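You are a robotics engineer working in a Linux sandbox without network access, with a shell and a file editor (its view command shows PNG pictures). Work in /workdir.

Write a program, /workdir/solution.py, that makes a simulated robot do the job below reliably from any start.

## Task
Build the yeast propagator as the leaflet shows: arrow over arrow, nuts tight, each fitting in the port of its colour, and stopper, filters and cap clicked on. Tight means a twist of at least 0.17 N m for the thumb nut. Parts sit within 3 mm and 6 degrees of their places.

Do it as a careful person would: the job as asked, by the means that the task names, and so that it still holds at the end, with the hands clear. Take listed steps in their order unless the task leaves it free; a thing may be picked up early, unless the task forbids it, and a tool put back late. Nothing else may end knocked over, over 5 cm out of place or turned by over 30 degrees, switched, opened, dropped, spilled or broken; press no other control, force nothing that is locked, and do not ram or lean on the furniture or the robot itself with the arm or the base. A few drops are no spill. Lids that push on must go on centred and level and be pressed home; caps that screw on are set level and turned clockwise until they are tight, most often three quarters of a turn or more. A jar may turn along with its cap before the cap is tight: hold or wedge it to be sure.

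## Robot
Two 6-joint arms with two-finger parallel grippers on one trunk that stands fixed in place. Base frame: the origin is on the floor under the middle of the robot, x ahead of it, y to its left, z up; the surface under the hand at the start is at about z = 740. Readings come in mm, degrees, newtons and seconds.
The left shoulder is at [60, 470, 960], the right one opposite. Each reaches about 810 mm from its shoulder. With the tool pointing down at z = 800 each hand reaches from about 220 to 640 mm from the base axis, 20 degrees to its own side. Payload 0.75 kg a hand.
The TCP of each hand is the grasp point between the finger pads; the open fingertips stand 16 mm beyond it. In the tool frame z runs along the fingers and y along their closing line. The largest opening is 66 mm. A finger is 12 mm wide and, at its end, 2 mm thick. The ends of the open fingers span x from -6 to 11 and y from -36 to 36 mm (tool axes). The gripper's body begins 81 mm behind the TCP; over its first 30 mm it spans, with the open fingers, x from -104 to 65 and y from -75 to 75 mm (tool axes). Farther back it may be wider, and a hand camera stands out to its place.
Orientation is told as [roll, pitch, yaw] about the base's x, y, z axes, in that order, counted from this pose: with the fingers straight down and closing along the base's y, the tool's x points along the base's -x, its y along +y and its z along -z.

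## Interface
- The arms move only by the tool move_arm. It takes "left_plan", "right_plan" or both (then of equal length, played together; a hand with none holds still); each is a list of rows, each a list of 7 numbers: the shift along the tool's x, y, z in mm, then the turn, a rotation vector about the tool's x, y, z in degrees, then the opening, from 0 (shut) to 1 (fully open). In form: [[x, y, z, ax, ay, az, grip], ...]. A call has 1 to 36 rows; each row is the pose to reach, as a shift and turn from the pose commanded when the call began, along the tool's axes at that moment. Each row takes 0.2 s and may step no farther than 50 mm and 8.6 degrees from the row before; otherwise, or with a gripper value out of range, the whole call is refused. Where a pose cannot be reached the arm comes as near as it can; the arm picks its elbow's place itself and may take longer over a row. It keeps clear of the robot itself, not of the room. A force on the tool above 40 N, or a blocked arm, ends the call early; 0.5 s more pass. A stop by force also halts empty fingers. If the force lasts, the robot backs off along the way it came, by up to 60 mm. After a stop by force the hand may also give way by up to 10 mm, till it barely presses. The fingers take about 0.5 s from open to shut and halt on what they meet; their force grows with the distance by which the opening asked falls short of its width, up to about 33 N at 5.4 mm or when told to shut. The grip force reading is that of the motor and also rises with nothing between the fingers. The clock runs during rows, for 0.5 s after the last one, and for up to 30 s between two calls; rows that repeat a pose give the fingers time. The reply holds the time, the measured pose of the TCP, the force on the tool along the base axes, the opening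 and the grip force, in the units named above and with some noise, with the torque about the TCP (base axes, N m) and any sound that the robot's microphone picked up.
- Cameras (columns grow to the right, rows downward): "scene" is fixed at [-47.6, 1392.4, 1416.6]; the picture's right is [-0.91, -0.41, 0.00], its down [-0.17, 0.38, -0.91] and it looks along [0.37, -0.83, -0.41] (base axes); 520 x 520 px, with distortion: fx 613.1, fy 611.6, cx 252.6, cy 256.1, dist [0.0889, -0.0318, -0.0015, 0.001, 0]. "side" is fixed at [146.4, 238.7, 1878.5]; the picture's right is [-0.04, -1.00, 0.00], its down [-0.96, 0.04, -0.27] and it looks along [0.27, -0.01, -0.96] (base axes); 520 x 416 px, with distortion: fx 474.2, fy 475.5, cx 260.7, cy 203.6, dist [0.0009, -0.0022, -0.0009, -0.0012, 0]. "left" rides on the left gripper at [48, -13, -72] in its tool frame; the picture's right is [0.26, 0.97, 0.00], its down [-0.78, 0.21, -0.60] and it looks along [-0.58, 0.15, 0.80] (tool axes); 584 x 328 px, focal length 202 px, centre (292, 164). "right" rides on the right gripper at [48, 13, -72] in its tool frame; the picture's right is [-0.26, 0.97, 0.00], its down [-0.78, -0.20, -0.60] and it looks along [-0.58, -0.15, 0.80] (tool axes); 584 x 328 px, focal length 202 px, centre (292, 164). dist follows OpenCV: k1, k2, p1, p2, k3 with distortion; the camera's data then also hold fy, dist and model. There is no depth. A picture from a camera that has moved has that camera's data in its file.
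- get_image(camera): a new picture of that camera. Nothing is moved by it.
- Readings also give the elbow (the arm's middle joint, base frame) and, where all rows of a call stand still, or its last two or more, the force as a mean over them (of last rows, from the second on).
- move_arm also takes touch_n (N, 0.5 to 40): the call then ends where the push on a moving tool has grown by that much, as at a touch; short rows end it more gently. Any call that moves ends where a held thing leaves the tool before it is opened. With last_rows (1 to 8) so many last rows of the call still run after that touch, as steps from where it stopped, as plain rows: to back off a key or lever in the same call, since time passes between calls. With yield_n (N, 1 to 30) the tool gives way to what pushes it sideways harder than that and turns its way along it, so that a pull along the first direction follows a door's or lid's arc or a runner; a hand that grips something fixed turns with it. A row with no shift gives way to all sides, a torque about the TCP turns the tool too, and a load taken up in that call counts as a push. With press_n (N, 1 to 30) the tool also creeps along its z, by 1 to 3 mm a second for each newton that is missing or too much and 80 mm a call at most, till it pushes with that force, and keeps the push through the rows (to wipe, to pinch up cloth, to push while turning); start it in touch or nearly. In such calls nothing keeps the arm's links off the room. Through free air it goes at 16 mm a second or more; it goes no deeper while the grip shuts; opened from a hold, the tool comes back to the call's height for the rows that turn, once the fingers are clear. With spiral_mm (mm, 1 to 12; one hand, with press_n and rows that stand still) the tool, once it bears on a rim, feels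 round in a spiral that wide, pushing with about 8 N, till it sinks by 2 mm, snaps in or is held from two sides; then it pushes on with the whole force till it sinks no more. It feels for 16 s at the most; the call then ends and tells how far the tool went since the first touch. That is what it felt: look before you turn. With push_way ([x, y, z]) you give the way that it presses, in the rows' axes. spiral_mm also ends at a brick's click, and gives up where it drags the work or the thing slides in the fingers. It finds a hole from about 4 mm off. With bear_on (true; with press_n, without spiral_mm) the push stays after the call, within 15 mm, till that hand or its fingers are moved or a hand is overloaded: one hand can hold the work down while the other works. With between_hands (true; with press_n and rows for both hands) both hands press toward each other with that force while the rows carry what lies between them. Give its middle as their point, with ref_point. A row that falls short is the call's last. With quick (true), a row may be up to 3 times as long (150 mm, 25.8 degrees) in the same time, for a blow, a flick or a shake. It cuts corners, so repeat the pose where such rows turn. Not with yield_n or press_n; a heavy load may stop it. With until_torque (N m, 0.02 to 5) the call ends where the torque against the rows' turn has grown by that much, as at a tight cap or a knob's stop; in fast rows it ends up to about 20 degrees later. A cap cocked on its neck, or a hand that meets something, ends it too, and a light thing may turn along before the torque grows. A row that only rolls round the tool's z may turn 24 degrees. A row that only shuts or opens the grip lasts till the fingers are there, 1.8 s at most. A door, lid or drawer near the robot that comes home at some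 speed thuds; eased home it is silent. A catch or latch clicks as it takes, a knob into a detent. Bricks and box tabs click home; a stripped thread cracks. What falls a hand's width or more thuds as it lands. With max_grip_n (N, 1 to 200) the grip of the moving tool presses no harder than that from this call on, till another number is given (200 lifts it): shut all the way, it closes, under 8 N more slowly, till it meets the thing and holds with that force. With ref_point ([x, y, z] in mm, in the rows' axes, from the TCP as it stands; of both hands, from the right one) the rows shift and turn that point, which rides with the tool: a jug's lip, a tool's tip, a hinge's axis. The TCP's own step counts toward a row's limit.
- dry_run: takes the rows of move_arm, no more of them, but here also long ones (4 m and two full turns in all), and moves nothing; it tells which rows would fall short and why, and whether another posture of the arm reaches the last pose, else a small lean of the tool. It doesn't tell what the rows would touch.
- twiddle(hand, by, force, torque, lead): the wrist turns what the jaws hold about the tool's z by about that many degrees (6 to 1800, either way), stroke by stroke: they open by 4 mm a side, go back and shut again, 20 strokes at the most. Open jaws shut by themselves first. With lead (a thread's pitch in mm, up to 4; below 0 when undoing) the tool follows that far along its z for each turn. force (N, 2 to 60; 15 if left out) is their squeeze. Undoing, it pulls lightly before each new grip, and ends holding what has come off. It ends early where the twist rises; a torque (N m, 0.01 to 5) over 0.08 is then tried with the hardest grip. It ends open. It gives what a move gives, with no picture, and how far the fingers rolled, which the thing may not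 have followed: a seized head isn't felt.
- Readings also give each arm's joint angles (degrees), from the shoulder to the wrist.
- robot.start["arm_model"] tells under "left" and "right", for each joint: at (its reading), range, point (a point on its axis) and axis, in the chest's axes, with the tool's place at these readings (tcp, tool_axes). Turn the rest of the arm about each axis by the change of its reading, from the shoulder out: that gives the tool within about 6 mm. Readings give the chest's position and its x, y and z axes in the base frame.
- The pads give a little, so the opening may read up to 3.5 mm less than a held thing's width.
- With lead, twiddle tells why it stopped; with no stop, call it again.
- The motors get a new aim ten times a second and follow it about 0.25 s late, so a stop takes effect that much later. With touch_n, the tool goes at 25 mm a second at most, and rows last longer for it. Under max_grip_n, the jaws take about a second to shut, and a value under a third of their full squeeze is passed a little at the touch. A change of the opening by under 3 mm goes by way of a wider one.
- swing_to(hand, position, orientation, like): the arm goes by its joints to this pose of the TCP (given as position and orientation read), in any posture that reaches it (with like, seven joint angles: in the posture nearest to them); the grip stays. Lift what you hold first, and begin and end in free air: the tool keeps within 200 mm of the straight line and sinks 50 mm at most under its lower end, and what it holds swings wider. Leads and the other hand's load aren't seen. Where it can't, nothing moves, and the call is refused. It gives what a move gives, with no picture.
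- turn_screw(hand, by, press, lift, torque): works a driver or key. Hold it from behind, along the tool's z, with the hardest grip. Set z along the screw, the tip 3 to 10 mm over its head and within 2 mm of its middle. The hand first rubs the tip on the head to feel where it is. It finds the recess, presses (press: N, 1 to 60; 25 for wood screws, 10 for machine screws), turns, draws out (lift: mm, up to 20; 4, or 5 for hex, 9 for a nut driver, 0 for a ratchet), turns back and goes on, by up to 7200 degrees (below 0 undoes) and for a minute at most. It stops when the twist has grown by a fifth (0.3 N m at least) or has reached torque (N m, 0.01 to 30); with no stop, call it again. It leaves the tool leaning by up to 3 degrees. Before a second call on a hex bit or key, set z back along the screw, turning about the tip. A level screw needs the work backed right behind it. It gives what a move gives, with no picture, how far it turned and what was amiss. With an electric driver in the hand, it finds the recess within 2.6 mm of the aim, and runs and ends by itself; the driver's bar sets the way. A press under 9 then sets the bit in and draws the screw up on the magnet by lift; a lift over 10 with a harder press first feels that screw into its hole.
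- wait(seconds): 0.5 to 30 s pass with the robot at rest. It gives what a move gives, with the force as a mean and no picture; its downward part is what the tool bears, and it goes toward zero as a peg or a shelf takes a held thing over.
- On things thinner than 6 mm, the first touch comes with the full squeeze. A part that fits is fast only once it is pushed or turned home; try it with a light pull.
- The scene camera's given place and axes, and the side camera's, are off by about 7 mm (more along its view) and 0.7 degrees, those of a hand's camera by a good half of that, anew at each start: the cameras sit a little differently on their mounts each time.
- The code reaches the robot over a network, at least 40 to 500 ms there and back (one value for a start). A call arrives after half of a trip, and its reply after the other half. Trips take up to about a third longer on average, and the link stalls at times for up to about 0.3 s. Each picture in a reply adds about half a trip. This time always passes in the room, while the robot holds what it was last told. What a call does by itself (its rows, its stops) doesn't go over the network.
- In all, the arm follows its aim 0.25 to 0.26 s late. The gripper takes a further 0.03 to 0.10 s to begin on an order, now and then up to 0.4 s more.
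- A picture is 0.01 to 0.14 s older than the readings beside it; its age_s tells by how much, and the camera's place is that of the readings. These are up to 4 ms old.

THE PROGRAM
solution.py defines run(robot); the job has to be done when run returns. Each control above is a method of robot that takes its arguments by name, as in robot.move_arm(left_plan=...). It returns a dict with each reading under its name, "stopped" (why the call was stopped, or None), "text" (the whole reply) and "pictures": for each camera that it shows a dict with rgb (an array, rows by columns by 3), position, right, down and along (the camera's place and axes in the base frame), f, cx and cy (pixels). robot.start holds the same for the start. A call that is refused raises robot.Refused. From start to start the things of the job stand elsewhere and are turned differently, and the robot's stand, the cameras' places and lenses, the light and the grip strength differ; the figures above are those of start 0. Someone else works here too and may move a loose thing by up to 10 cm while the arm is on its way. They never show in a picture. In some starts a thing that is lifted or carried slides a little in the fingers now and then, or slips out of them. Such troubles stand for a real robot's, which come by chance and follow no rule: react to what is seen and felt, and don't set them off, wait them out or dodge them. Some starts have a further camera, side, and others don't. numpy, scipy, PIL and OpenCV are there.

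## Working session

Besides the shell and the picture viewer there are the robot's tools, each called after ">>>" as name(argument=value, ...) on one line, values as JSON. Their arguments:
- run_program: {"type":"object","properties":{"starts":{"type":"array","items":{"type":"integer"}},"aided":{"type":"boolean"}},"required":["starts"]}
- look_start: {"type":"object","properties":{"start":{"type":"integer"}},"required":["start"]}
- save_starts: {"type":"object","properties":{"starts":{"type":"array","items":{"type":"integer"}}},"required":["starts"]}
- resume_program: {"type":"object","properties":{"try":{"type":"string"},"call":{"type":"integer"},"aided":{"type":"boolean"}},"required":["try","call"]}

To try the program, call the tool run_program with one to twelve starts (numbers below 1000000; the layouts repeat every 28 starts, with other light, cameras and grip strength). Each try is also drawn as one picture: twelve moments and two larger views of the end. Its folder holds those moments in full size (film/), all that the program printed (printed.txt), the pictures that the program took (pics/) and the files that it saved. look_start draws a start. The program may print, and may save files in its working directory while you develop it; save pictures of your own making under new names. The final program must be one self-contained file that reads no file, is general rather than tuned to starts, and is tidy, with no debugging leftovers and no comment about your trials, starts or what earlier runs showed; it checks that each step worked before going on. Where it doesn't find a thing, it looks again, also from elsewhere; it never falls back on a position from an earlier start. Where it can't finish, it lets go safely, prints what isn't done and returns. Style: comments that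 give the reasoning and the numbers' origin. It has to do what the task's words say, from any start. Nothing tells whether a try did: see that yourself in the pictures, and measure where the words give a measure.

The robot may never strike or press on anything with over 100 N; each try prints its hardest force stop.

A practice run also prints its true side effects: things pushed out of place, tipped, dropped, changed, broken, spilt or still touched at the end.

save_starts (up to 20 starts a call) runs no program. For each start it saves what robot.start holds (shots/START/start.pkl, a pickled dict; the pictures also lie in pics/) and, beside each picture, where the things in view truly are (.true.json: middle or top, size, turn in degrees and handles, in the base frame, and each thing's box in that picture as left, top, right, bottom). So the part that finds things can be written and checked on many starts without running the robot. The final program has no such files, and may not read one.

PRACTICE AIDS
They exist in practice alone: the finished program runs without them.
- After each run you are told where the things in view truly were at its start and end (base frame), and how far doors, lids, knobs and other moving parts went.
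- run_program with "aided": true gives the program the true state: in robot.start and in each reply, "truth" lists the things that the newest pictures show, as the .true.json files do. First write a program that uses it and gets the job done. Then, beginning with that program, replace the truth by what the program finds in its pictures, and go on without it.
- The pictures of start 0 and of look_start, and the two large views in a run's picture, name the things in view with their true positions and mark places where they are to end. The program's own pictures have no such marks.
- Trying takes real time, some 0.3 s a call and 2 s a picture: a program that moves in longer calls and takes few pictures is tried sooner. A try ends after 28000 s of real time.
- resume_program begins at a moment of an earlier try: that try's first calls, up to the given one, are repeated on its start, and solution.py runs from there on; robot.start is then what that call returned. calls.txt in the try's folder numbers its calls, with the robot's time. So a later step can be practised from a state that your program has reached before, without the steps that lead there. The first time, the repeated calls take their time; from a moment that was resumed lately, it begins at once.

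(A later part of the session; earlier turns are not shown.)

```bash
cd /workdir; cat src/e_find.py
```

```text
# ---------------------------------------------------------------------------- colours

TABLE_COLOUR = np.array([0.945, 1.095, 0.96])    # relative to grey
TABLE_AREA = np.array([[250, -420], [760, 830]])    # x and y between which parts are looked for
HUES = dict(red=(-15, 8), gasket=(4, 18), orange=(15, 32), yellow=(39, 60), green=(115, 165),
            blue=(200, 235), purple=(250, 290))


def balance(arm, views):
    """Sets a camera's colour gains from the table, which fills most of the work area."""
    colours = []
    ground = np.mgrid[270:660:10, -300:700:10, TABLE:TABLE + 1].reshape(3, -1).T
    for view in views:
        view.recall()
        pixels = view.pixels(ground, arm.camera.pose)
        columns, rows = pixels[view.shows(pixels)].astype(int).T
        colours.append(view.rgb[rows, columns].astype(float))
    colours = np.vstack(colours)
    colours = colours[colours.mean(1) > 0.55 * np.percentile(colours.mean(1), 85)]     # not the fingers
    tint = colours / colours.mean(1, keepdims=True)
    table = norm(tint - np.median(tint, 0), axis=1) < 0.04
    arm.gains = TABLE_COLOUR / np.median(colours[table], 0)


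def paints(view):
    """How much each pixel has of each colour, from 0 to 1."""
    image = view.balanced(0.8)
    hue, saturation, value = cv2.split(cv2.cvtColor(image, cv2.COLOR_RGB2HSV))
    vivid = ((saturation - 0.3) / 0.2).clip(0, 1) * (value > 0.25)
    out = {name: vivid * (abs(wrap(hue - (a + b) / 2)) < (b - a) / 2) for name, (a, b) in HUES.items()}
    light = image.mean(-1)
    greenness = (image[..., 1] - (image[..., 0] + image[..., 2]) / 2) / (light + 0.01)
    out['black'] = ((0.55 - light) / 0.2).clip(0, 1) * (1 - vivid)
    out['grey'] = ((0.12 - greenness) / 0.1).clip(0, 1) * (1 - vivid) * (1 - out['black'])
    out['white'] = out['grey'] * ((light - 1.0) / 0.2).clip(0, 1)
    out['clear'] = ((0.145 - greenness) / 0.03).clip(-1, 1) * (greenness > 0.06) * (1 - vivid)
    return out


# ---------------------------------------------------------------------------- first calibration

def spots(view):
    """Small coloured patches that lie whole in the picture: colour and ray in the camera's axes."""
    found, colours = [], paints(view)
    fingers = cv2.morphologyEx((colours['black'] > 0.5).astype(np.uint8), cv2.MORPH_OPEN, np.ones((25, 25)))
    fingers = cv2.dilate(fingers, np.ones((7, 7)))
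    for colour in ('red', 'orange', 'yellow', 'green', 'blue', 'purple'):
        mask = (colours[colour] > 0.5).astype(np.uint8)
        for contour in cv2.findContours(mask, cv2.RETR_EXTERNAL, cv2.CHAIN_APPROX_NONE)[0]:
            rim, moments = contour[:, 0], cv2.moments(cv2.convexHull(contour))
            if (20 < moments['m00'] < 1500 and cv2.contourArea(contour) > 0.7 * moments['m00']
                    and view.shows(rim, 1).all() and not fingers[rim[:, 1], rim[:, 0]].any()):
                centre = np.array([moments['m10'], moments['m01']]) / moments['m00']
                found.append((colour, np.append((centre - view.centre) / view.f, 1)))
    return found


def agree(world, views):
    """Corrects the arms until spots of one colour fall on the same places in all the views."""
    seen = [(view, spots(view)) for view in views]
    level = TABLE + 15      # the mean height of ports, arrows and small parts

    def pairs():
        places, slopes, colours, owners = [], [], [], []
        for number, (view, found) in enumerate(seen):
            view.recall()
            camera = view.arm.camera.pose
            effect = view.arm.camera.effect(camera[:3, 3])
            effect[:, view.arm.tool.rows] = 0
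            for colour, ray in found:
                ray = camera[:3, :3] @ ray
                reach = ray * (level - camera[2, 3]) / min(ray[2], -1e-3)
                place = camera[:3, 3] + reach
                if norm(reach) < 520 and 230 < place[0] < 640 and -420 < place[1] < 760:
                    shift = effect[3:] + np.cross(effect[:3].T, reach).T * RAD
                    places.append(place[:2])
                    slopes.append(shift[:2] - np.outer(ray[:2] / ray[2], shift[2]))
                    colours.append(colour)
                    owners.append((number, world.arms.index(view.arm)))
        places, slopes, colours, owners = map(np.array, (places, slopes, colours, owners))
        if len(places) < 12:
            raise Trouble('the survey shows too few parts')
        i, j = np.nonzero((colours[:, None] == colours) & (owners[:, :1] < owners[:, 0]))
        near = norm(places[i] - places[j], axis=1) < 160
        i, j = i[near], j[near]
        return places[i] - places[j], slopes[i] - slopes[j], owners[i, 1], owners[j, 1]

    def apply(step):
        for frame, part in zip(world.frames, step.reshape(-1, 6)):
            frame.nudge(part)

    prior = np.linalg.inv(world.cov + 1e-9 * np.eye(len(world.cov)))
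    total = np.zeros(len(prior))
    gaps, slopes, first, second = pairs()
    for number, arm in enumerate(world.arms):
        # The wrist's offsets are large enough to pair the wrong spots, so they are tried out first.
        own = (first == number) & (second == number)
        tries = np.zeros((len(prior), 9 ** 3))
        tries[arm.chain.rows][3:] = np.mgrid[-10:11:2.5, -10:11:2.5, -10:11:2.5].reshape(3, -1)
        misses = ((gaps[own, :, None] + slopes[own] @ tries) ** 2).sum(1)
        total += tries[:, np.exp(-misses / (2 * 12 ** 2)).sum(0).argmax()]
    apply(total)
    for radius in (20, 16, 13, 10, 8, 6, 5, 4, 4):
        gaps, slopes, _, _ = pairs()
        weights = np.exp(-(gaps ** 2).sum(1) / (2 * radius ** 2)) / (2 * radius ** 2)
        information = np.einsum('p,pai,paj->ij', weights, slopes, slopes) + prior
        step = -np.linalg.solve(information, np.einsum('p,pai,pa->i', weights, slopes, gaps) + prior @ total)
        total += step
        apply(step)
    world.cov = np.linalg.inv(information)


# ---------------------------------------------------------------------------- finding parts

def ring(colour, height, inner, outer, weight=1.0, at=(0, 0)):
    return colour, height, inner, outer, weight, np.array(at[:2], float)


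def patch(colour, height, radius):
    """A patch of a colour with none of it around."""
    return [ring(colour, height, 0, radius - 2), ring(colour, height, radius + 5, radius + 12, -1)]


# What an upright part looks like in slices at its own heights. Rings off the axis tell its yaw.
LOOKS = {
    STAND: [ring('blue', 36, 0, 60, 0.5), ring('blue', 36, 76, 96, 0.5), ring('blue', 36, 66, 72, -0.5),
            ring('blue', 36, 108, 116, -0.5), ring('orange', 36, 0, 5, 0.5, at=(-81, 0))],
    PLATE: [ring('grey', 6, 58, 94), ring('grey', 6, 100, 110, -1), ring('orange', 6, 0, 5, 0.5, at=(-81, 0))],
    GASKET: [ring('gasket', 10, 58, 68)],
    CAGE: [ring('grey', 3, 53, 59, 1.3), ring('grey', 3, 64, 72, -0.7), ring('grey', 3, 25, 47, -0.6)]
          + [ring('grey', 3, 0, 3, 0.03, at=polar(r, a)) for r in (25, 40) for a in (0, 90, 180, 270)],
    VESSEL: [ring('clear', z, a, b, w) for z in (2, 50, 103) for a, b, w in ((45, 63, 0.22), (70, 85, -0.22))],
    NUT: patch('orange', 18, 12),
    EXHAUST_FILTER: patch('purple', 22, 19),
    CAP: patch('yellow', 12, 8),
    STOPPER: patch('black', 19, 9),
    IMPELLER: [ring('grey', 8, 9, 22, 1.4), ring('grey', 8, 29, 36, -1.4), ring('grey', 28, 5, 8, 0.4)]
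              + [ring('grey', 10, 0, 2, 0.02, at=polar(20, a)) for a in range(0, 360, 60)],
    AIR_FILTER: [ring('white', 24, 0, 13), ring('grey', 24, 21, 28, -1)],
}


class Plan:
    """Views laid over each other on level planes: what truly lies in a plane falls together."""
    CELL = 2.0

    def __init__(self, views):
        self.xs, self.ys = (np.arange(a, b, self.CELL) for a, b in zip(*TABLE_AREA + [[-110], [110]]))
        self.grid = np.stack(np.meshgrid(self.xs, self.ys, indexing='ij'), -1)
        self.inside = ((self.grid > TABLE_AREA[0]) & (self.grid < TABLE_AREA[1])).all(-1)
        self.views, self.layers, self.slices = views, [], {}
        for view in views:
            view.recall()
            camera = view.arm.camera.pose
            pixels = np.mgrid[1.5:view.limits[1]:4, 1.5:view.limits[0]:4][::-1].transpose(1, 2, 0)
            rays = np.dstack([(pixels - view.centre) / view.f, np.ones(pixels.shape[:2])]) @ camera[:3, :3].T
            rays /= norm(rays, axis=2, keepdims=True)
            free = view.unhidden(camera[:3, 3] + 130 * rays.reshape(-1, 3), camera[:3, 3], things=[])
            # Steep and near looks count most: they see the finest and are the least often hidden.
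            worth = (free.reshape(rays.shape[:2]) * (-rays[..., 2]).clip(0) ** 3).astype(np.float32)
            worth = cv2.resize(cv2.erode(worth, np.ones((3, 3))), view.rgb.shape[1::-1])
            lens = np.array([[view.f, 0, view.centre[0]], [0, view.f, view.centre[1]], [0, 0, 1]])
            self.layers.append((lens @ inverse(camera)[:3], worth * (250 / (camera[2, 3] - TABLE)) ** 2, paints(view)))

    def slice(self, colour, height):
        """The mean share of a colour over the plane at a height above the table."""
        if (colour, height) not in self.slices:
            total = np.zeros(self.grid.shape, np.float32)
            cells = np.array([[0, self.CELL, self.xs[0]], [self.CELL, 0, self.ys[0]], [0, 0, TABLE + height], [0, 0, 1]])
            for projection, worth, colours in self.layers:
                warp = projection @ cells
                ahead = warp[2, 1] * np.arange(len(self.xs))[:, None] + warp[2, 0] * np.arange(len(self.ys)) > -warp[2, 2]
                layer = np.dstack([colours[colour] * worth, worth]).astype(np.float32)
                cv2.add(total, cv2.warpPerspective(layer, warp, ahead.shape[::-1], flags=cv2.INTER_LINEAR | cv2.WARP_INVERSE_MAP),
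                        total, ahead.view(np.uint8))
            self.slices[colour, height] = total[..., 0] / (total[..., 1] + 0.1)
        return self.slices[colour, height]

    def response(self, colour, height, inner, outer, weight):
        steps = np.arange(-(outer // self.CELL), outer // self.CELL + 1) * self.CELL
        radii = np.hypot(steps[:, None], steps)
        kernel = ((radii >= inner) & (radii <= outer)).astype(np.float32)
        return cv2.filter2D(self.slice(colour, height), -1, kernel * weight / kernel.sum())

    def guesses(self, looks, allowed):
        """The best scores and poses for a part's looks among the allowed cells."""
        centred = sum(self.response(*r[:5]) for r in looks if not r[5].any())
        centred = np.where(allowed & self.inside, centred, -9)
        aside = [(self.response(*r[:5]), r[5]) for r in looks if r[5].any()]
        yaws, found = np.arange(-180, 180), []
        for _ in range(4):
            cell = np.unravel_index(centred.argmax(), centred.shape)
            scores = np.full(len(yaws), centred[cell])
            for response, at in aside:
                i, j = np.rint(cell + polar(norm(at), yaws + bearing(at))[:, :2] / self.CELL).astype(int).T
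                scores += response[i.clip(0, len(self.xs) - 1), j.clip(0, len(self.ys) - 1)]
            scores = cv2.blur(np.tile(scores, 3)[None], (5, 1))[0, 360:720]
            found.append((scores.max(), pose((*self.grid[cell], TABLE), Z * yaws[scores.argmax()])))
            centred[norm(self.grid - self.grid[cell], axis=-1) < 15] = -9
        return [f for f in found if f[0] > max(f[0] for f in found) - 0.3]

    def free(self, shape, things):
        """The cells where a shape would not stand in one of the things."""
        allowed = np.ones(self.grid.shape[:2], bool)
        radius = footprint(shape) if shape is not RACK else 10
        for thing in things:
            T = thing.pose
            if thing.shape is RACK:
                local = (self.grid - T[:2, 3]) @ T[:2, :2]
                allowed &= (abs(local - (115, 0)) > np.array([140, 25]) + radius - 8).any(-1)
            elif thing.parent is None:
                allowed &= norm(self.grid - thing.middle[:2], axis=-1) > footprint(thing.shape) + radius - 8
        return allowed

    def locate(self, thing, looks, riders=(), near=None):
        """Puts a thing where its colours are and its edges, or those of what rides on it, match
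        best. Tells whether it is there."""
        world = thing.world
        others = [t for t in world.things if t is not thing]
        allowed = self.free(thing.shape, others)
        if near is not None:
            allowed &= norm(self.grid - near[:2], axis=-1) < 140
        turns = any(r[5].any() for r in looks)
        world.things = others + [thing] + [t for t in riders if t not in others]
        start, results = world.state(), []
        for score, T in self.guesses(looks, allowed):
            for yaw in (0, -6, 6) if thing.shape is STAND else (0,):    # pillars look alike
                world.restore(start)
                thing.attach(None, spread(0, 3 * turns, 4, 0), T @ spin(Z, yaw))
                results.append((score, self.match(list(riders) or [thing]), world.state()))
        score, share, state = max(results, key=lambda r: r[0] + 2 * r[1])
        log('locate', thing.name, [(round(a, 2), round(b, 2)) for a, b, _ in results])  # DEBUG
        found = share > MATCH and score > (0.08 if thing.shape is VESSEL else 0.3)
        world.restore(state if found else start)
        if not found:
            world.things = others
        return found

    def match(self, things):
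        """The mean share of edges that match in the views that show the things best."""
        points = np.vstack([carry(t.pose, t.shape.skin[::1 + len(t.shape.skin) // 40]) for t in things])
        others = [t for t in things[0].world.things if t not in things]
        merits = {}
        for view in self.views:
            view.recall()
            camera = view.arm.camera.pose
            shown = points[view.shows(view.pixels(points, camera))]
            if len(shown):
                merits[view] = (view.unhidden(shown, camera[:3, 3], others).sum()
                                / norm(points.mean(0) - camera[:3, 3]))
        shares = []
        for view in sorted(merits, key=merits.get, reverse=True)[:4]:
            view.recall()
            for thing in things:
                found = view.match(thing)
                if found is not None:
                    shares.append(found[0])
                    view.world.absorb(*found[1:])
        return np.mean(shares) if shares else 0.0


def footprint(shape):
    return norm(shape.skin[:, :2], axis=1).max()
```

```bash
cd /workdir; cat src/f_arm.py src/g_rig.py; cat t11.py dv.py
```

```text
# ---------------------------------------------------------------------------- moving an arm

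class Arm(Limb):
    """Moves the true tool. Every joint stays off its command by its sag and its friction, so the
    commands are worked out joint by joint, and the errors that remain are learnt."""
    STIFFNESS = np.array([43, 265, 227, 78, 37, 10.4]) * RAD    # N m a degree

    def __init__(self, rig, side):
        super().__init__(rig.world, side, rig.robot.start)
        self.rig = rig
        self.command = self.reading(rig.robot.start)
        self.opening = OPEN
        self.learnt = np.zeros((2, 6))
        self.held = None

    @property
    def pose(self):
        return self.tool.pose

    def azimuth(self, point):
        return bearing(point - self.shoulder)

    def solve(self, T, roll=0.0):
        """The readings at which the true tool has the pose T, and the reach that is left over."""
        q, spare = backward(inverse(self.base.pose) @ T @ inverse(self.tool.local), roll)
        return q - self.chain.offsets, spare

    def reaches(self, T, spare=8):
        q, left = self.solve(T)
        return left > spare and (q > LOWEST).all() and (q < HIGHEST).all()

    def lag(self, q, way):
        """Reading less command, for joints that last rose (way 1), fell (-1) or shall rest (0)."""
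        T, _, points = forward(q)
        out = polar(1 / 300, q[0])
        elbow = 0.62 * (points[3] - points[2]) @ out + 0.3 * (T[:3, 3] - points[3]) @ out
        shoulder = points[2] @ out + elbow      # both in proportion to gravity's torque
        rising = self.learnt[0] + (-0.17, 0.03 + 0.15 * shoulder, 0.15 * elbow, -0.22, -0.17, -0.1)
        falling = self.learnt[1] + (0.17, 0.45 + 1.15 * shoulder, 1.5 * elbow, 0.22, 0.17, 0.15)
        return (rising + falling) / 2 + way * (rising - falling) / 2

    def strain(self, q, wrench, point):
        """By how much the commands must lead for a force (N) and torque (N m) at a point."""
        _, axes, points = forward(q + self.chain.offsets)
        levers = (point - carry(self.base.pose, points)) / 1000
        return (axes * (np.cross(levers, wrench[:3]) + wrench[3:])).sum(1) / self.STIFFNESS

    def call(self, name, **arguments):
        reply = self.rig.call(name, **arguments)
        if reply['stopped']:
            self.command = self.reading(reply)
        return reply

    def swing(self, T):
        """Goes by the joints, in free air. This also makes the command known again."""
        q = self.solve(T)[0]
        self.command = shifted(forward(q - self.lag(q, 0))[0], self.shoulder)
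        angles = Rotation.from_matrix((self.command @ DOWN)[:3, :3]).as_euler('xyz', degrees=True)
        self.call('swing_to', hand=self.side, position=self.command[:3, 3].tolist(), orientation=angles.tolist(),
                  like=(np.insert(q, 2, 0) * self.signs).tolist())

    def play(self, commands, **options):
        """Sends commands (joint angles) as rows, within the limits of a row and of a call."""
        poses, former = [], self.command
        for q in commands:
            goal = shifted(forward(q)[0], self.shoulder)
            step = inverse(former) @ goal
            count = int(max(norm(step[:3, 3]) / 48, norm(turn_of(step)) / 8.2)) + 1
            poses += [former @ pose(step[:3, 3] * k / count, turn_of(step) * k / count) for k in range(1, count + 1)]
            former = goal
        while poses:
            rows, back = [], inverse(self.command)
            while poses and len(rows) < 36 and norm(turn_of(back @ poses[0])) < 170:
                self.command = poses.pop(0)
                step = back @ self.command
                rows.append([*step[:3, 3].tolist(), *turn_of(step).tolist(), float(min(self.opening / OPEN, 1))])
            reply = self.call('move_arm', **{self.side + '_plan': rows}, **options)
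            if reply['stopped']:
                raise Trouble(f"the {self.side} arm was stopped: {reply['stopped']}")
        return reply

    def follow(self, path, learn=True, rest=1, push=None, **options):
        """Takes the tool through the poses of a path, a row each. push is a wrench and its point."""
        commands, former, last_way = [], self.chain.q, None
        for T in path:
            q = self.solve(T, former[3] + self.chain.offsets[3])[0]
            way = np.sign(q - former) * (abs(q - former) > 0.03)
            if last_way is None:    # first takes up the friction, so that all joints set off together
                commands.append(former - self.lag(former, way))
            elif not way.any():
                way = last_way
            commands.append(q - self.lag(q, way))
            former, last_way = q, way
        if push is not None:
            commands = [c + self.strain(q, *push) for c in commands]
        start = self.chain.q
        reply = self.play(commands + commands[-1:] * rest, **options)
        miss = self.chain.q - q
        if learn:
            self.learnt += 0.6 * miss.clip(-0.6, 0.6) * np.array([way > 0, way < 0])
        log('follow', self.side, path[-1][:3, 3], 'off', (self.pose - path[-1])[:3, 3], 'way', way.astype(int), 'miss', miss, 'F', reply[self.side + '_wrist_force'])  # DEBUG
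        return reply

    def line(self, start, goal, step=45.0):
        """Poses from start to goal, about step apart and closer at the ends. They turn with the
        waist, so that the arm reaches all of them if it reaches both ends."""
        waists = [self.azimuth(T[:3, 3]) for T in (start, goal)]
        a, b = (spin(Z, -w) @ shifted(T, -self.shoulder) for w, T in zip(waists, (start, goal)))
        turn = turn_of(inverse(a) @ b)
        length = max(norm(goal[:3, 3] - start[:3, 3]), 6 * norm(turn_of(inverse(start) @ goal)))
        count = int(1.3 * length / step) + 1
        shares = np.linspace(0, 1, count + 1)[1:]
        shares = shares - 0.3 * np.sin(2 * np.pi * shares) / (2 * np.pi)
        return [shifted(spin(Z, waists[0] + s * (waists[1] - waists[0]))
                        @ placed(a @ pose(turn=s * turn), a[:3, 3] + s * (b - a)[:3, 3]), self.shoulder) for s in shares]

    def move(self, goal, step=45.0, **options):
        return self.follow(self.line(self.pose, goal, step), **options)

    def settle(self, goal, point=None, across=0.5, along=1.0, tries=4):
        """Corrects until a point that rides on the tool (the TCP) is where the goal wants it."""
        point = np.zeros(3) if point is None else point
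        for _ in range(tries):
            off = carry(self.pose, point) - carry(goal, point)
            if norm(off[:2]) < across and abs(off[2]) < along and norm(turn_of(inverse(goal) @ self.pose)) < 0.4 + across / 2:
                break
            self.move(goal, 10)

    def grip(self, opening, rest=3, **options):
        """Sets the opening (mm) while the joints rest in the middle of their friction."""
        self.opening = opening
        q = self.chain.q
        return self.play([q - self.lag(q, 0)] * rest, **options)

    def look(self, *wary):
        """Takes a picture and learns from it. Gives the share of each thing's edges that match."""
        view = self.snap()
        keep(self.rig, view)  # DEBUG
        shares = view.study(wary)
        log('look', self.side, ' '.join(f'{t.name}:{s:.2f}' for t, s in shares.items() if t in wary or s < .5))  # DEBUG
        return shares

    def snap(self):
        return self.view(self.rig.robot.get_image(camera=self.side)['pictures'][self.side])


# ---------------------------------------------------------------------------- the table

# The rack's slots: part, shape, colour of its head, height of that colour, length under the head.
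RACKED = (('acidity probe', PROBE, 'red', 123, 95), ('oxygen probe', PROBE, 'blue', 123, 95),
          ('temperature probe', PROBE, 'green', 123, 95), ('air pipe', PIPE, None, 0, 98),
          ('sample pipe', PIPE, 'yellow', 119, 98), ('condenser', CONDENSER, 'purple', 155, 22))
# In the order in which they are looked for: the large and plain ones first.
LOOSE = (('head plate', PLATE), ('stand', STAND), ('gasket', GASKET), ('rack', RACK), ('baffle cage', CAGE),
         ('vessel', VESSEL), ('nut 1', NUT), ('nut 2', NUT), ('nut 3', NUT), ('exhaust filter', EXHAUST_FILTER),
         ('cap', CAP), ('stopper', STOPPER), ('air filter', AIR_FILTER), ('impeller 1', IMPELLER), ('impeller 2', IMPELLER))
# Poses for the first look round: x, y, z, heading, tilt. They turn every joint, to show its offset.
SURVEY = dict(
    left=((330, 330, 1060, 0, 0), (330, 300, 1100, -30, -15), (290, 600, 1050, 10, 0), (440, 520, 1020, 0, 0),
          (400, 420, 1010, 70, 0), (420, 330, 1020, -80, 0), (420, 280, 1020, 25, 20), (440, 180, 1030, 0, 10),
          (400, 60, 1010, -50, 15), (300, 100, 1010, -20, 0)),
    right=((300, -300, 1030, 10, 0), (430, -250, 1010, 0, 10), (520, -150, 1010, 15, 20), (420, -80, 1010, -10, 15),
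           (380, -180, 1000, 100, 0), (330, 0, 1000, 70, 15), (380, -100, 1000, -40, 0), (290, -120, 1040, 20, 0),
           (320, -200, 1100, 45, -15)))
PARKED = dict(left=hand((290, 520, 1080), 10), right=hand((290, -330, 1080), 30))


class Rig:
    """Both arms and the parts on the table: finding them, and moving among them."""

    def __init__(self, robot):
        self.robot, self.world = robot, World()
        self.left, self.right = Arm(self, 'left'), Arm(self, 'right')
        self.reply = robot.start
        self.parts = {}
        for name, shape in LOOSE:
            self.parts[name] = Thing(self.world, name, shape, None, np.eye(4), spread())
        for slot, (name, shape, _, _, length) in enumerate(RACKED):
            self.parts[name] = Thing(self.world, name, shape, self.parts['rack'],
                                     pose((slot * SLOT_PITCH, 0, RACK_TOP - length)), spread(0.3, 0, 0.3, 0))
        self.stand = self.parts['stand']

    def call(self, name, **arguments):
        self.reply = getattr(self.robot, name)(**arguments)
        self.note()
        return self.reply

    def note(self):
        for arm in self.world.arms:
            arm.note(self.reply)

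    def riders(self, thing):
        """All parts that sit on a thing."""
        return [r for t in self.parts.values() if t.parent is thing for r in [t] + self.riders(t)]

    def locate(self, plan, thing, near=None):
        if thing.shape is RACK:
            heads = [(slot, colour, height) for slot, (name, _, colour, height, _) in enumerate(RACKED) if colour]
            looks = [ring(colour, height, 0, 6, 1 / len(heads), at=(slot * SLOT_PITCH, 0)) for slot, colour, height in heads]
        else:
            looks = LOOKS[thing.shape]
        found = plan.locate(thing, looks, self.riders(thing), near)
        if found:
            thing.play = spread(0, 3 * any(r[5].any() for r in looks), 4, 0)
        return found

    def survey(self):
        """Looks all over the table, calibrates the arms and finds the parts."""
        views = []
        for arm in (self.right, self.left):
            arm.swing(PARKED[arm.side])
        for arm in (self.left, self.right):
            for x, y, z, heading, tilt in SURVEY[arm.side]:
                arm.move(hand((x, y, z), heading, tilt), rest=2)
                views.append(arm.snap())
            arm.move(PARKED[arm.side])
        keep(self, views)  # DEBUG
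        self.calibrate(views)

    def calibrate(self, views):
        for arm in self.world.arms:
            own = [view for view in views if view.arm is arm]
            balance(arm, own)
            for view in own[:4]:
                view.recall()
                view.fit(arm.tips)
        agree(self.world, views)
        rough = self.world.cov.copy()
        plan = Plan(views)
        missing = [name for name, _ in LOOSE if not self.locate(plan, self.parts[name])]
        # Now that all edges are paired, everything is learnt once more from all of them together.
        self.world.cov = rough
        for thing in self.world.things:
            thing.doubt(thing.play / 4)
        for view in views:
            view.recall()
            view.study()
        self.note()
        return missing

    # ------------------------------------------------------------------------ keeping clear

    def obstacles(self, arm, skip=()):
        """Points on everything that the arm's gripper and load must not touch."""
        other = self.left if arm is self.right else self.right
        solids = [(t.shape, t.pose) for t in self.world.things if t is not arm.held and t not in skip]
        solids += other.gripper(other.pose, other.width) + [(LENS, other.pose)]
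        return np.vstack([carry(T, shape.skin) for shape, T in solids])

    @staticmethod
    def clearance(arm, T, width, points, load=None):
        """The least gap between the gripper at pose T, with a load, and the points or the table."""
        solids = arm.gripper(T, width) + [(LENS, T)] + ([(load.shape, T @ load.local)] if load else [])
        least = 50.0
        for shape, P in solids:
            near = points[norm(points - carry(P, shape.middle), axis=1) < shape.size + least]
            least = min(least, shape.gaps(carry(inverse(P), near)).min(initial=least))
        return least

    def travel(self, arm, goal):
        """Goes to a pose, rising on the way as far as it takes to clear everything."""
        start, points = arm.pose, self.obstacles(arm)
        gap = functools.partial(self.clearance, arm, width=max(arm.width, arm.opening), points=points, load=arm.held)
        needed = min(20, gap(start) - 2, gap(goal) - 2)
        best = None
        for height in [0, *np.arange(min(start[2, 3], goal[2, 3]) + 30, 1200, 30)]:
            corners = [start] + [self.raised(arm, T, height) for T in (start, goal) if T[2, 3] < height] + [goal]
            legs = list(zip(corners, corners[1:]))
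            least = min(gap(T) for a, b in legs for T in arm.line(a, b, 25))
            if best is None or least > best[0]:
                best = least, legs
            if least >= needed:
                break
        log('travel', arm.side, height, round(needed), round(best[0]))  # DEBUG
        arm.follow([T for a, b in best[1] for T in arm.line(a, b) + [b]])

    @staticmethod
    def raised(arm, T, height):
        """The pose at another height, drawn in towards the shoulder until the arm reaches it."""
        T = placed(T, (*T[:2, 3], height))
        for _ in range(40):
            if arm.reaches(T):
                break
            T = shifted(T, polar(-5, arm.azimuth(T[:3, 3])))
        return T
import sys,time,types
from dv import *
def offline(run):
    L=load(run); rig=c.Rig(types.SimpleNamespace(start=L[0])); V=[]
    for i,h,p in pics(L):
        rig.reply=L[i]['last']; rig.note(); V.append(getattr(rig,h).view(p))
    return rig,V
TRUE={'stand':'propagator stand','vessel':'culture vessel','gasket':'vessel gasket','nut':'thumb nut','condenser':'exhaust condenser'}
def errors(rig,s):
    E={}
    for t in rig.world.things:
        n=t.name.rstrip(' 123'); n=TRUE.get(n,n)
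        d=[(t.middle[:2]-x['centre'][:2],x['yaw']) for x in lay.things(s) if x['name']==n]
        if d: E[t.name]=min(d,key=lambda v:np.hypot(*v[0]))
    m=np.mean([v[0] for v in E.values()],0)
    return f"mean{m} worst {max((round(np.hypot(*(v[0]-m)),1),k) for k,v in E.items())} yaw "+' '.join(f"{c.wrap(c.turn_of(rig.parts[k].pose)[2]-E[k][1]-o,p):.1f}" for k,o,p in (('stand',90,360),('head plate',90,360),('baffle cage',45,90),('impeller 1',0,60),('impeller 2',0,60)) if k in E)
def one(s):
    out=[]; c.log=lambda *a: out.append(a)
    rig,V=offline(f'008_start{s}'); t=time.time(); miss=rig.calibrate(V)
    r=f'{s} t{time.time()-t:.0f} missing {miss} {errors(rig,s)}\n'
    for a in rig.world.arms: r+='   '+params(a)+'\n'
    r+='   '+' '.join(f'{a[1][:5]}:'+'/'.join(f'{x:.2f},{y:.2f}' for x,y in sorted(a[2],key=lambda r:-r[0]-2*r[1])[:2]).replace('0.','.') for a in out if a[0]=='locate')
    r+='\n   '+str([a[1:4] for a in out if a[0]=='moved'])
    return r
if __name__=='__main__':
    from multiprocessing import Pool
    cv2.setNumThreads(1)
    for r in Pool(2).map(one,list(map(int,sys.argv[1:]))): print(r)
import core as c, numpy as np, time
from tools import *
import lay
np.set_printoptions(precision=2,suppress=True,linewidth=200)
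def survey(run):
    L=load(run); w=c.World(); st=L[0]
    A={h:c.Limb(w,h,st) for h in('left','right')}; V={}
    for i,h,p in pics(L):
        for a in A.values(): a.note(L[i]['last'])
        V[i]=A[h].view(p)
    for a in A.values(): c.balance(a,[v for v in V.values() if v.arm is a])
    return w,A,V
def params(a):
    m=c.inverse(a.mount)@a.camera.local
    return f"{a.side} dq{a.chain.offsets} base{a.base.local[:3,3]-a.shoulder}{c.turn_of(a.base.local)} cam{a.camera.local[:3,3]-a.mount[:3,3]}{c.turn_of(m)}"
def overlay(v,things=None,s=2,gain=130):
    v.recall(); im=(v.balanced(0.3)[...,::-1]*gain).clip(0,255).astype(np.uint8); im=cv2.resize(im,None,fx=s,fy=s,interpolation=cv2.INTER_CUBIC)
    for t in things or v.world.things:
        if len(t.shape.edges):
            u,n,m,k=v.edge_points(t,t.pose,v.arm.camera.pose)
            for p in u: cv2.circle(im,tuple(np.round(((p+.5)*s-.5)*16).astype(int)),10,(0,255,255),-1,cv2.LINE_AA,4)
    for sh,T in v.arm.gripper(v.arm.tool.pose,v.arm.width)[1:]:
        P=c.carry(T,sh.skin); P=P[c.carry(c.inverse(v.arm.camera.pose),P)[:,2]>10]
        for p in v.pixels(P,v.arm.camera.pose): 
            if abs(p).max()<2000: cv2.circle(im,tuple(np.round(((p+.5)*s-.5)*16).astype(int)),12,(0,0,255),-1,cv2.LINE_AA,4)
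    return im
ORDER=[('stand',c.STAND),('plate',c.PLATE),('gasket',c.GASKET),('rack',c.RACK),('cage',c.CAGE),('vessel',c.VESSEL),('nut',c.NUT),('nut',c.NUT),('nut',c.NUT),('exf',c.EXHAUST_FILTER),('cap',c.CAP),('stopper',c.STOPPER),('airf',c.AIR_FILTER),('imp',c.IMPELLER),('imp',c.IMPELLER)]
TN=dict(stand='propagator stand',plate='head plate',gasket='vessel gasket',rack='acidity probe',cage='baffle cage',vessel='culture vessel',nut='thumb nut',imp='impeller')
def detect(w,V,s=None):
    P=c.Plan(V); out=''
    for n,sh in ORDER:
        lk=c.rack_looks(c.SLOTS)[0] if sh is c.RACK else c.LOOKS[sh]
        fr=P.free(sh,w.things); sc,T=P.best(lk,fr)
        t=c.Thing(w,n,sh,None,T,c.spread(0,3 if sh in(c.STAND,c.PLATE,c.RACK,c.CAGE) else 0,4,0))
        if s is not None:
            s2=P.best(lk,P.free(sh,w.things))[0]
            e=min([np.hypot(*(T[:2,3]-x['centre'][:2])) for x in lay.things(s) if x['name']==TN.get(n)],default=0)
            out+=f' {n} {sc:.2f}/{s2:.2f}({e:.0f})'
        if sh is c.RACK:
            for k,(nm,f) in enumerate(zip(c.SLOTS,[c.PROBE]*3+[c.PIPE]*2+[c.CONDENSER])):
                c.Thing(w,nm,f,t,c.pose((46*k,0,{c.PROBE:13,c.PIPE:10,c.CONDENSER:86}[f])),c.spread(.2,0,.3,0))
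    return out
def crop(v,t,size=400,things=None,pad=1.15,gain=130,dots=True,rad=None):
    v.recall(); cam=v.arm.camera.pose
    P=v.pixels(c.carry(t.pose,t.shape.skin),cam); P=P.clip(0,v.limits)
    cen=(P.min(0)+P.max(0))/2; r=rad or max((P.max(0)-P.min(0)).max()/2*pad,12); s=size/2/r
    M=np.array([[s,0,size/2-cen[0]*s],[0,s,size/2-cen[1]*s]])
    im=(v.balanced(0.2)[...,::-1]*gain).clip(0,255).astype(np.uint8); im=cv2.warpAffine(im,M,(size,size),flags=cv2.INTER_CUBIC)
    for k in (things or [t]) if dots else []:
        if len(k.shape.edges):
            u=v.edge_points(k,k.pose,cam)[0]
            for p in u: cv2.circle(im,tuple(np.round((M@[*p,1])*16).astype(int)),16,(0,0,255) if k is t else (255,255,0),-1,cv2.LINE_AA,4)
    return im
def closest(V,t,n,arm=None):
    out=[]
    for i,v in V.items():
        if arm and v.arm.side!=arm: continue
        v.recall(); cam=v.arm.camera.pose; P=c.carry(t.pose,t.shape.skin)
        ok=v.shows(v.pixels(P,cam))&(c.carry(c.inverse(cam),P)[:,2]>10)
        if ok.any(): ok[ok]=v.unhidden(P[ok],cam[:3,3],[k for k in v.world.things if k is not t and k is not t.parent])
        out.append((ok.mean()**2/np.linalg.norm(t.middle-cam[:3,3]),i))
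    return [i for _,i in sorted(out,reverse=True)[:n]]
def rect(v,T,x0,x1,y0,y1,size=460,grid=5,gain=130):
    """picture resampled on the plane z=0 of pose T"""
    v.recall(); s=size/max(x1-x0,y1-y0); gx,gy=np.meshgrid(x0+(np.arange(int((x1-x0)*s))+.5)/s,y1-(np.arange(int((y1-y0)*s))+.5)/s)
    u=v.pixels(c.carry(T,np.stack([gx,gy,0*gx],-1)),v.arm.camera.pose).astype(np.float32)
    im=cv2.remap((v.balanced(0.2)[...,::-1]*gain).clip(0,255).astype(np.uint8),u,None,cv2.INTER_CUBIC)
    for x in range(int(np.ceil(x0/grid))*grid,int(x1)+1,grid):
        for y in range(int(np.ceil(y0/grid))*grid,int(y1)+1,grid): cv2.circle(im,(int((x-x0)*s),int((y1-y)*s)),1,(0,0,255),-1)
        if x%(2*grid)==0: cv2.putText(im,str(x),(int((x-x0)*s)-8,im.shape[0]-4),0,.4,(0,255,255))
    for y in range(int(np.ceil(y0/grid/2))*2*grid,int(y1)+1,2*grid): cv2.putText(im,str(y),(0,int((y1-y)*s)+4),0,.4,(0,255,255))
    return im
```

View /workdir/start0/pics/000_side.png

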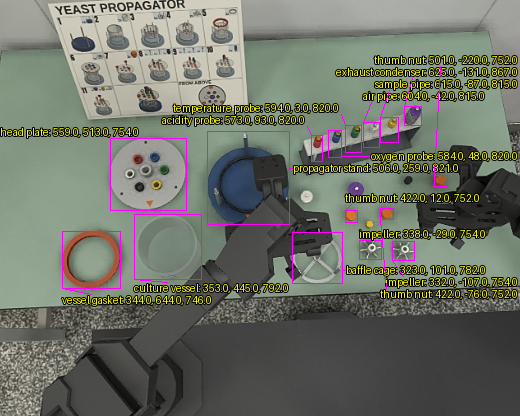

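```bash
cd /workdir; cat tools.py lay.py base.py; ls runs; ls v | head -100; ls runs/008_start0 runs/008_start0/film
```

```text
import cv2, numpy as np, pickle, json, glob, os
def up(src,dst,box=None,s=3):
    im=cv2.imread(src) if isinstance(src,str) else src
    if box: im=im[box[1]:box[3],box[0]:box[2]]
    cv2.imwrite(dst,cv2.resize(im,None,fx=s,fy=s,interpolation=cv2.INTER_CUBIC))
def sheet(files,dst,cols=3,s=1,labels=None):
    ims=[cv2.imread(f) if isinstance(f,str) else f for f in files]
    ims=[cv2.resize(i,None,fx=s,fy=s,interpolation=cv2.INTER_CUBIC if s>1 else cv2.INTER_AREA) for i in ims]
    h=max(i.shape[0] for i in ims); w=max(i.shape[1] for i in ims)
    rows=(len(ims)+cols-1)//cols
    out=np.zeros((rows*h,cols*w,3),np.uint8)
    for k,i in enumerate(ims):
        r,c=divmod(k,cols); out[r*h:r*h+i.shape[0],c*w:c*w+i.shape[1]]=i
        lab=labels[k] if labels else (os.path.basename(files[k]) if isinstance(files[k],str) else str(k))
        cv2.putText(out,str(lab),(c*w+3,r*h+14),0,0.5,(0,255,255),1)
    cv2.imwrite(dst,out)
def load(run):
    return pickle.load(open((glob.glob(f'runs/{run}/log.pkl') or glob.glob(f'runs/{run}*/log.pkl'))[0],'rb'))
def pics(log,cam=None):
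    return [(i,c,p) for i,d in enumerate(log) for c,p in d['pictures'].items() if cam in(None,c) and i>0]
def bgr(p): return np.ascontiguousarray(p['rgb'][...,::-1])
def plot(series,dst,w=620,h=300,cols=3):
    ims=[]
    for name,xs,yss in series:
        im=np.full((h,w,3),255,np.uint8); xs=np.asarray(xs,float); yss=np.atleast_2d(np.asarray(yss,float))
        x0,x1,y0,y1=xs.min(),xs.max(),yss.min(),yss.max(); y1+=1e-9
        for ys,col in zip(yss,[(200,0,0),(0,0,220),(0,150,0),(0,0,0),(200,0,200),(0,160,200)]):
            P=np.stack([40+(xs-x0)/(x1-x0)*(w-50),h-20-(ys-y0)/(y1-y0)*(h-45)],-1).astype(np.int32)
            cv2.polylines(im,[P],False,col,1,cv2.LINE_AA)
            for p in P: cv2.circle(im,tuple(map(int,p)),2,col,-1)
        if y0<0<y1: y=int(h-20+y0/(y1-y0)*(h-45)); cv2.line(im,(40,y),(w,y),(170,170,170))
        cv2.putText(im,f'{name} x {x0:.2f}..{x1:.2f} y {y0:.2f}..{y1:.2f}',(40,14),0,.5,(0,0,0)); ims.append(im)
    sheet(ims,dst,cols,1,['']*len(ims))
import json,glob,pickle,numpy as np
def things(i):
    out={}
    for f in glob.glob(f'shots/{i}/pics/*.true.json'):
        for t in json.load(open(f))['things']:
            out[(t['name'],tuple(t['centre']))]=t
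    return list(out.values())
if __name__=='__main__':
  for i in range(28):
    T=things(i); d=pickle.load(open(f'shots/{i}/start.pkl','rb'))
    s=f"{i:2d} {'side' if 'side' in d['pictures'] else '    '} "
    for n in ['propagator stand','culture vessel','baffle cage','vessel gasket','head plate','acidity probe','exhaust condenser','impeller','thumb nut']:
        s+=n.split()[-1][:4]+':'+' '.join(f"({t['centre'][0]:.0f},{t['centre'][1]:.0f},{t['yaw']:.0f})" for t in T if t['name']==n)+' '
    print(s, 'z',T[0]['foot_top_z'][0], set(t['name'] for t in T)-set(t['name'] for t in things(0)))
  for i in range(28):
    d=pickle.load(open(f'shots/{i}/start.pkl','rb'))
    p=d['pictures']
    print(i,d['left_position'],d['right_position'],p['scene']['position'],p['scene']['rgb'].shape,p['scene']['f'],p['left']['f'],p['right']['f'],p['left']['rgb'].shape,'dist' in p['left'], p['side']['position'] if 'side' in p else None)
import numpy as np, pickle, time, cv2
from scipy.spatial.transform import Rotation as Ro
R0=np.diag([-1.,1,-1])
def rpy(r,p,y): return Ro.from_euler('xyz',[r,p,y],degrees=True).as_matrix()@R0
def torpy(R): return Ro.from_matrix(R@R0).as_euler('xyz',degrees=True)
def rv(v): return Ro.from_rotvec(v,degrees=True).as_matrix()
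def lg(R): return Ro.from_matrix(R).as_rotvec(degrees=True)
def Rz(d): c,s=np.cos(np.radians(d)),np.sin(np.radians(d)); return np.array([[c,-s,0],[s,c,0],[0,0,1.]])
def Ry(d): c,s=np.cos(np.radians(d)),np.sin(np.radians(d)); return np.array([[c,0,s],[0,1.,0],[-s,0,c]])
SH={'left':np.array([60,470,960.]),'right':np.array([60,-470,960.])}
SG={'left':np.array([-1,1,1,-1,1,-1.]),'right':np.ones(6)}
def fk(h,q,full=False):
    A1=Rz(q[0]); A2=A1@Ry(q[1]); e=SH[h]+A2@[59.55,0,300]; A3=A2@Ry(q[2]); w=e+A3[:,2]*300
    A4=A3@Rz(q[3]); A5=A4@Ry(q[4]); A6=A5@Rz(q[5]); p=w+A6[:,2]*199.8
    if full: return p,A6,np.array([A1[:,2],A2[:,1],A3[:,1],A4[:,2],A5[:,1],A6[:,2]]),np.array([SH[h],SH[h],e,w,w,w])
    return p,A6
def jac(h,q):
    p,R,ax,pt=fk(h,q,True); return np.vstack([np.cross(ax,p-pt).T,ax.T])
def ik(h,p,R):
    w=np.asarray(p)-199.8*R[:,2]-SH[h]; a1=np.degrees(np.arctan2(w[1],w[0])); r=np.hypot(w[0],w[1]); d=np.hypot(r,w[2])
    L=np.hypot(59.55,300); b=np.degrees(np.arctan2(59.55,300))
    c=(d*d-L*L-9e4)/(600*L)
    if c>1: return None
    g=np.arccos(c); q3=np.degrees(g)+b
    q2=np.degrees(np.arctan2(r,w[2])-np.arctan2(300*np.sin(g),L+300*np.cos(g)))-b
    M=(Rz(a1)@Ry(q2+q3)).T@R
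    q5=np.degrees(np.arccos(np.clip(M[2,2],-1,1))); q4=np.degrees(np.arctan2(M[1,2],M[0,2])); q6=np.degrees(np.arctan2(M[2,1],-M[2,0]))
    if abs(q4)>90: q5=-q5; q4-=180*np.sign(q4); q6-=180*np.sign(q6)
    return np.array([a1,q2,q3,q4,q5,q6])
def qread(o,h): return np.delete(np.array(o[h+'_joint angles']),2)*SG[h]
def aim(h,t,tilt=0,spin=0,daz=0):
    d=np.asarray(t)-SH[h]; az=np.degrees(np.arctan2(d[1],d[0]))
    return Rz(az+daz)@Ry(-tilt)@R0@Rz(-spin)
class Bot:
    def __init__(s,robot):
        s.r=robot; s.last=robot.start; s.log=[]
        s.cmd={h:[np.array(s.last[h+'_position'],float),rpy(0,0,0),1.0] for h in('left','right')}
        s.keep('start',{},robot.start)
    def keep(s,name,kw,o):
        d={k:v for k,v in o.items() if k!='pictures'}
        d['name']=name; d['kw']=kw; d['cmd']={h:[np.array(x) for x in c] for h,c in s.cmd.items()}
        d['pictures']={c:dict(p) for c,p in o.get('pictures',{}).items()} if name in('get_image','start') else {}
        d['last']={k:v for k,v in s.last.items() if k not in('pictures','truth')}
        s.log.append(d)
    def call(s,name,**kw):
        t=time.time(); o=getattr(s.r,name)(**kw); dt=time.time()-t
        if 'left_position' in o: s.last=o
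        s.keep(name,kw,o); s.dt=dt
        return o
    def pose(s,h): return np.array(s.last[h+'_position'],float),rpy(*s.last[h+'_orientation'])
    def rep(s,h,o,w):
        p,R,g=s.cmd[h]; pm,Rm=s.pose(h); qc=ik(h,p,R)
        print(len(s.log)-1,h,w,p.round(1),'err',(pm-p).round(1),lg(Rm@R.T).round(1),'dq',None if qc is None else (qread(o,h)-qc).round(1),'F',o[h+'_wrist_force'],o[h+'_wrist_torque'],'w',o[h+'_grip_width'],o[h+'_grasp_force'],o['stopped'],'dt %.1f'%s.dt,'t',o['t'])
    def swing(s,h,p,R):
        q=ik(h,p,R); s.cmd[h][:2]=[np.array(p,float),R]
        o=s.call('swing_to',hand=h,position=[float(x) for x in p],orientation=[float(x) for x in torpy(R)],like=[float(x) for x in np.insert(q*SG[h],2,0)])
        s.rep(h,o,'swing'); return o
    def go(s,h,p,R=None,g=None,step=35,hold=1,**kw):
        p0,Ra,g0=s.cmd[h]; p=np.array(p,float); R=Ra if R is None else R; g=g0 if g is None else g
        d=Ra.T@(p-p0); w=lg(Ra.T@R)
        n=int(max(1,np.ceil(np.linalg.norm(d)/step),np.ceil(np.linalg.norm(w)/8)))
        rows=[list(d*k/n)+list(w*k/n)+[g] for k in range(1,n+1)]
        rows+= [rows[-1]]*hold
        s.cmd[h]=[p,R,g]
        o=s.call('move_arm',**{h+'_plan':[[float(x) for x in r] for r in rows]},**kw)
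        s.rep(h,o,'go')
        return o
    def img(s,c):
        o=s.call('get_image',camera=c); print('img',c,len(s.log)-1,'dt %.1f'%s.dt); return o
    def save(s,f='log.pkl'): pickle.dump(s.log,open(f,'wb'))
    def view(s,h,t,dist,tilt=0,spin=0,daz=0,g=None,off=(0,0)):
        R=aim(h,t,tilt,spin,daz); p=np.array(t,float)-R@[off[0],off[1],dist]
        if ik(h,p,R) is None: print('unreachable',t,dist,tilt); return
        s.go(h,p,R,g); s.img(h)
002_start1
004_start0
005_start0
006_start0
007_start0
008_start0
008_start1
008_start10
008_start12
008_start2
008_start22
008_start23
008_start24
008_start26
008_start3
008_start7
008_start8
009_start0
010_start0
a.png
b.png
c.png
s0.png
s1.png
runs/008_start0:
calls.txt
film
film.png
log.pkl
pics
printed.txt
solution.py

runs/008_start0/film:
00_0s.png
01_7s.png
02_15s.png
03_22s.png
04_29s.png
05_34s.png
06_42s.png
07_47s.png
08_52s.png
09_59s.png
10_65s.png
11_66s.png
```

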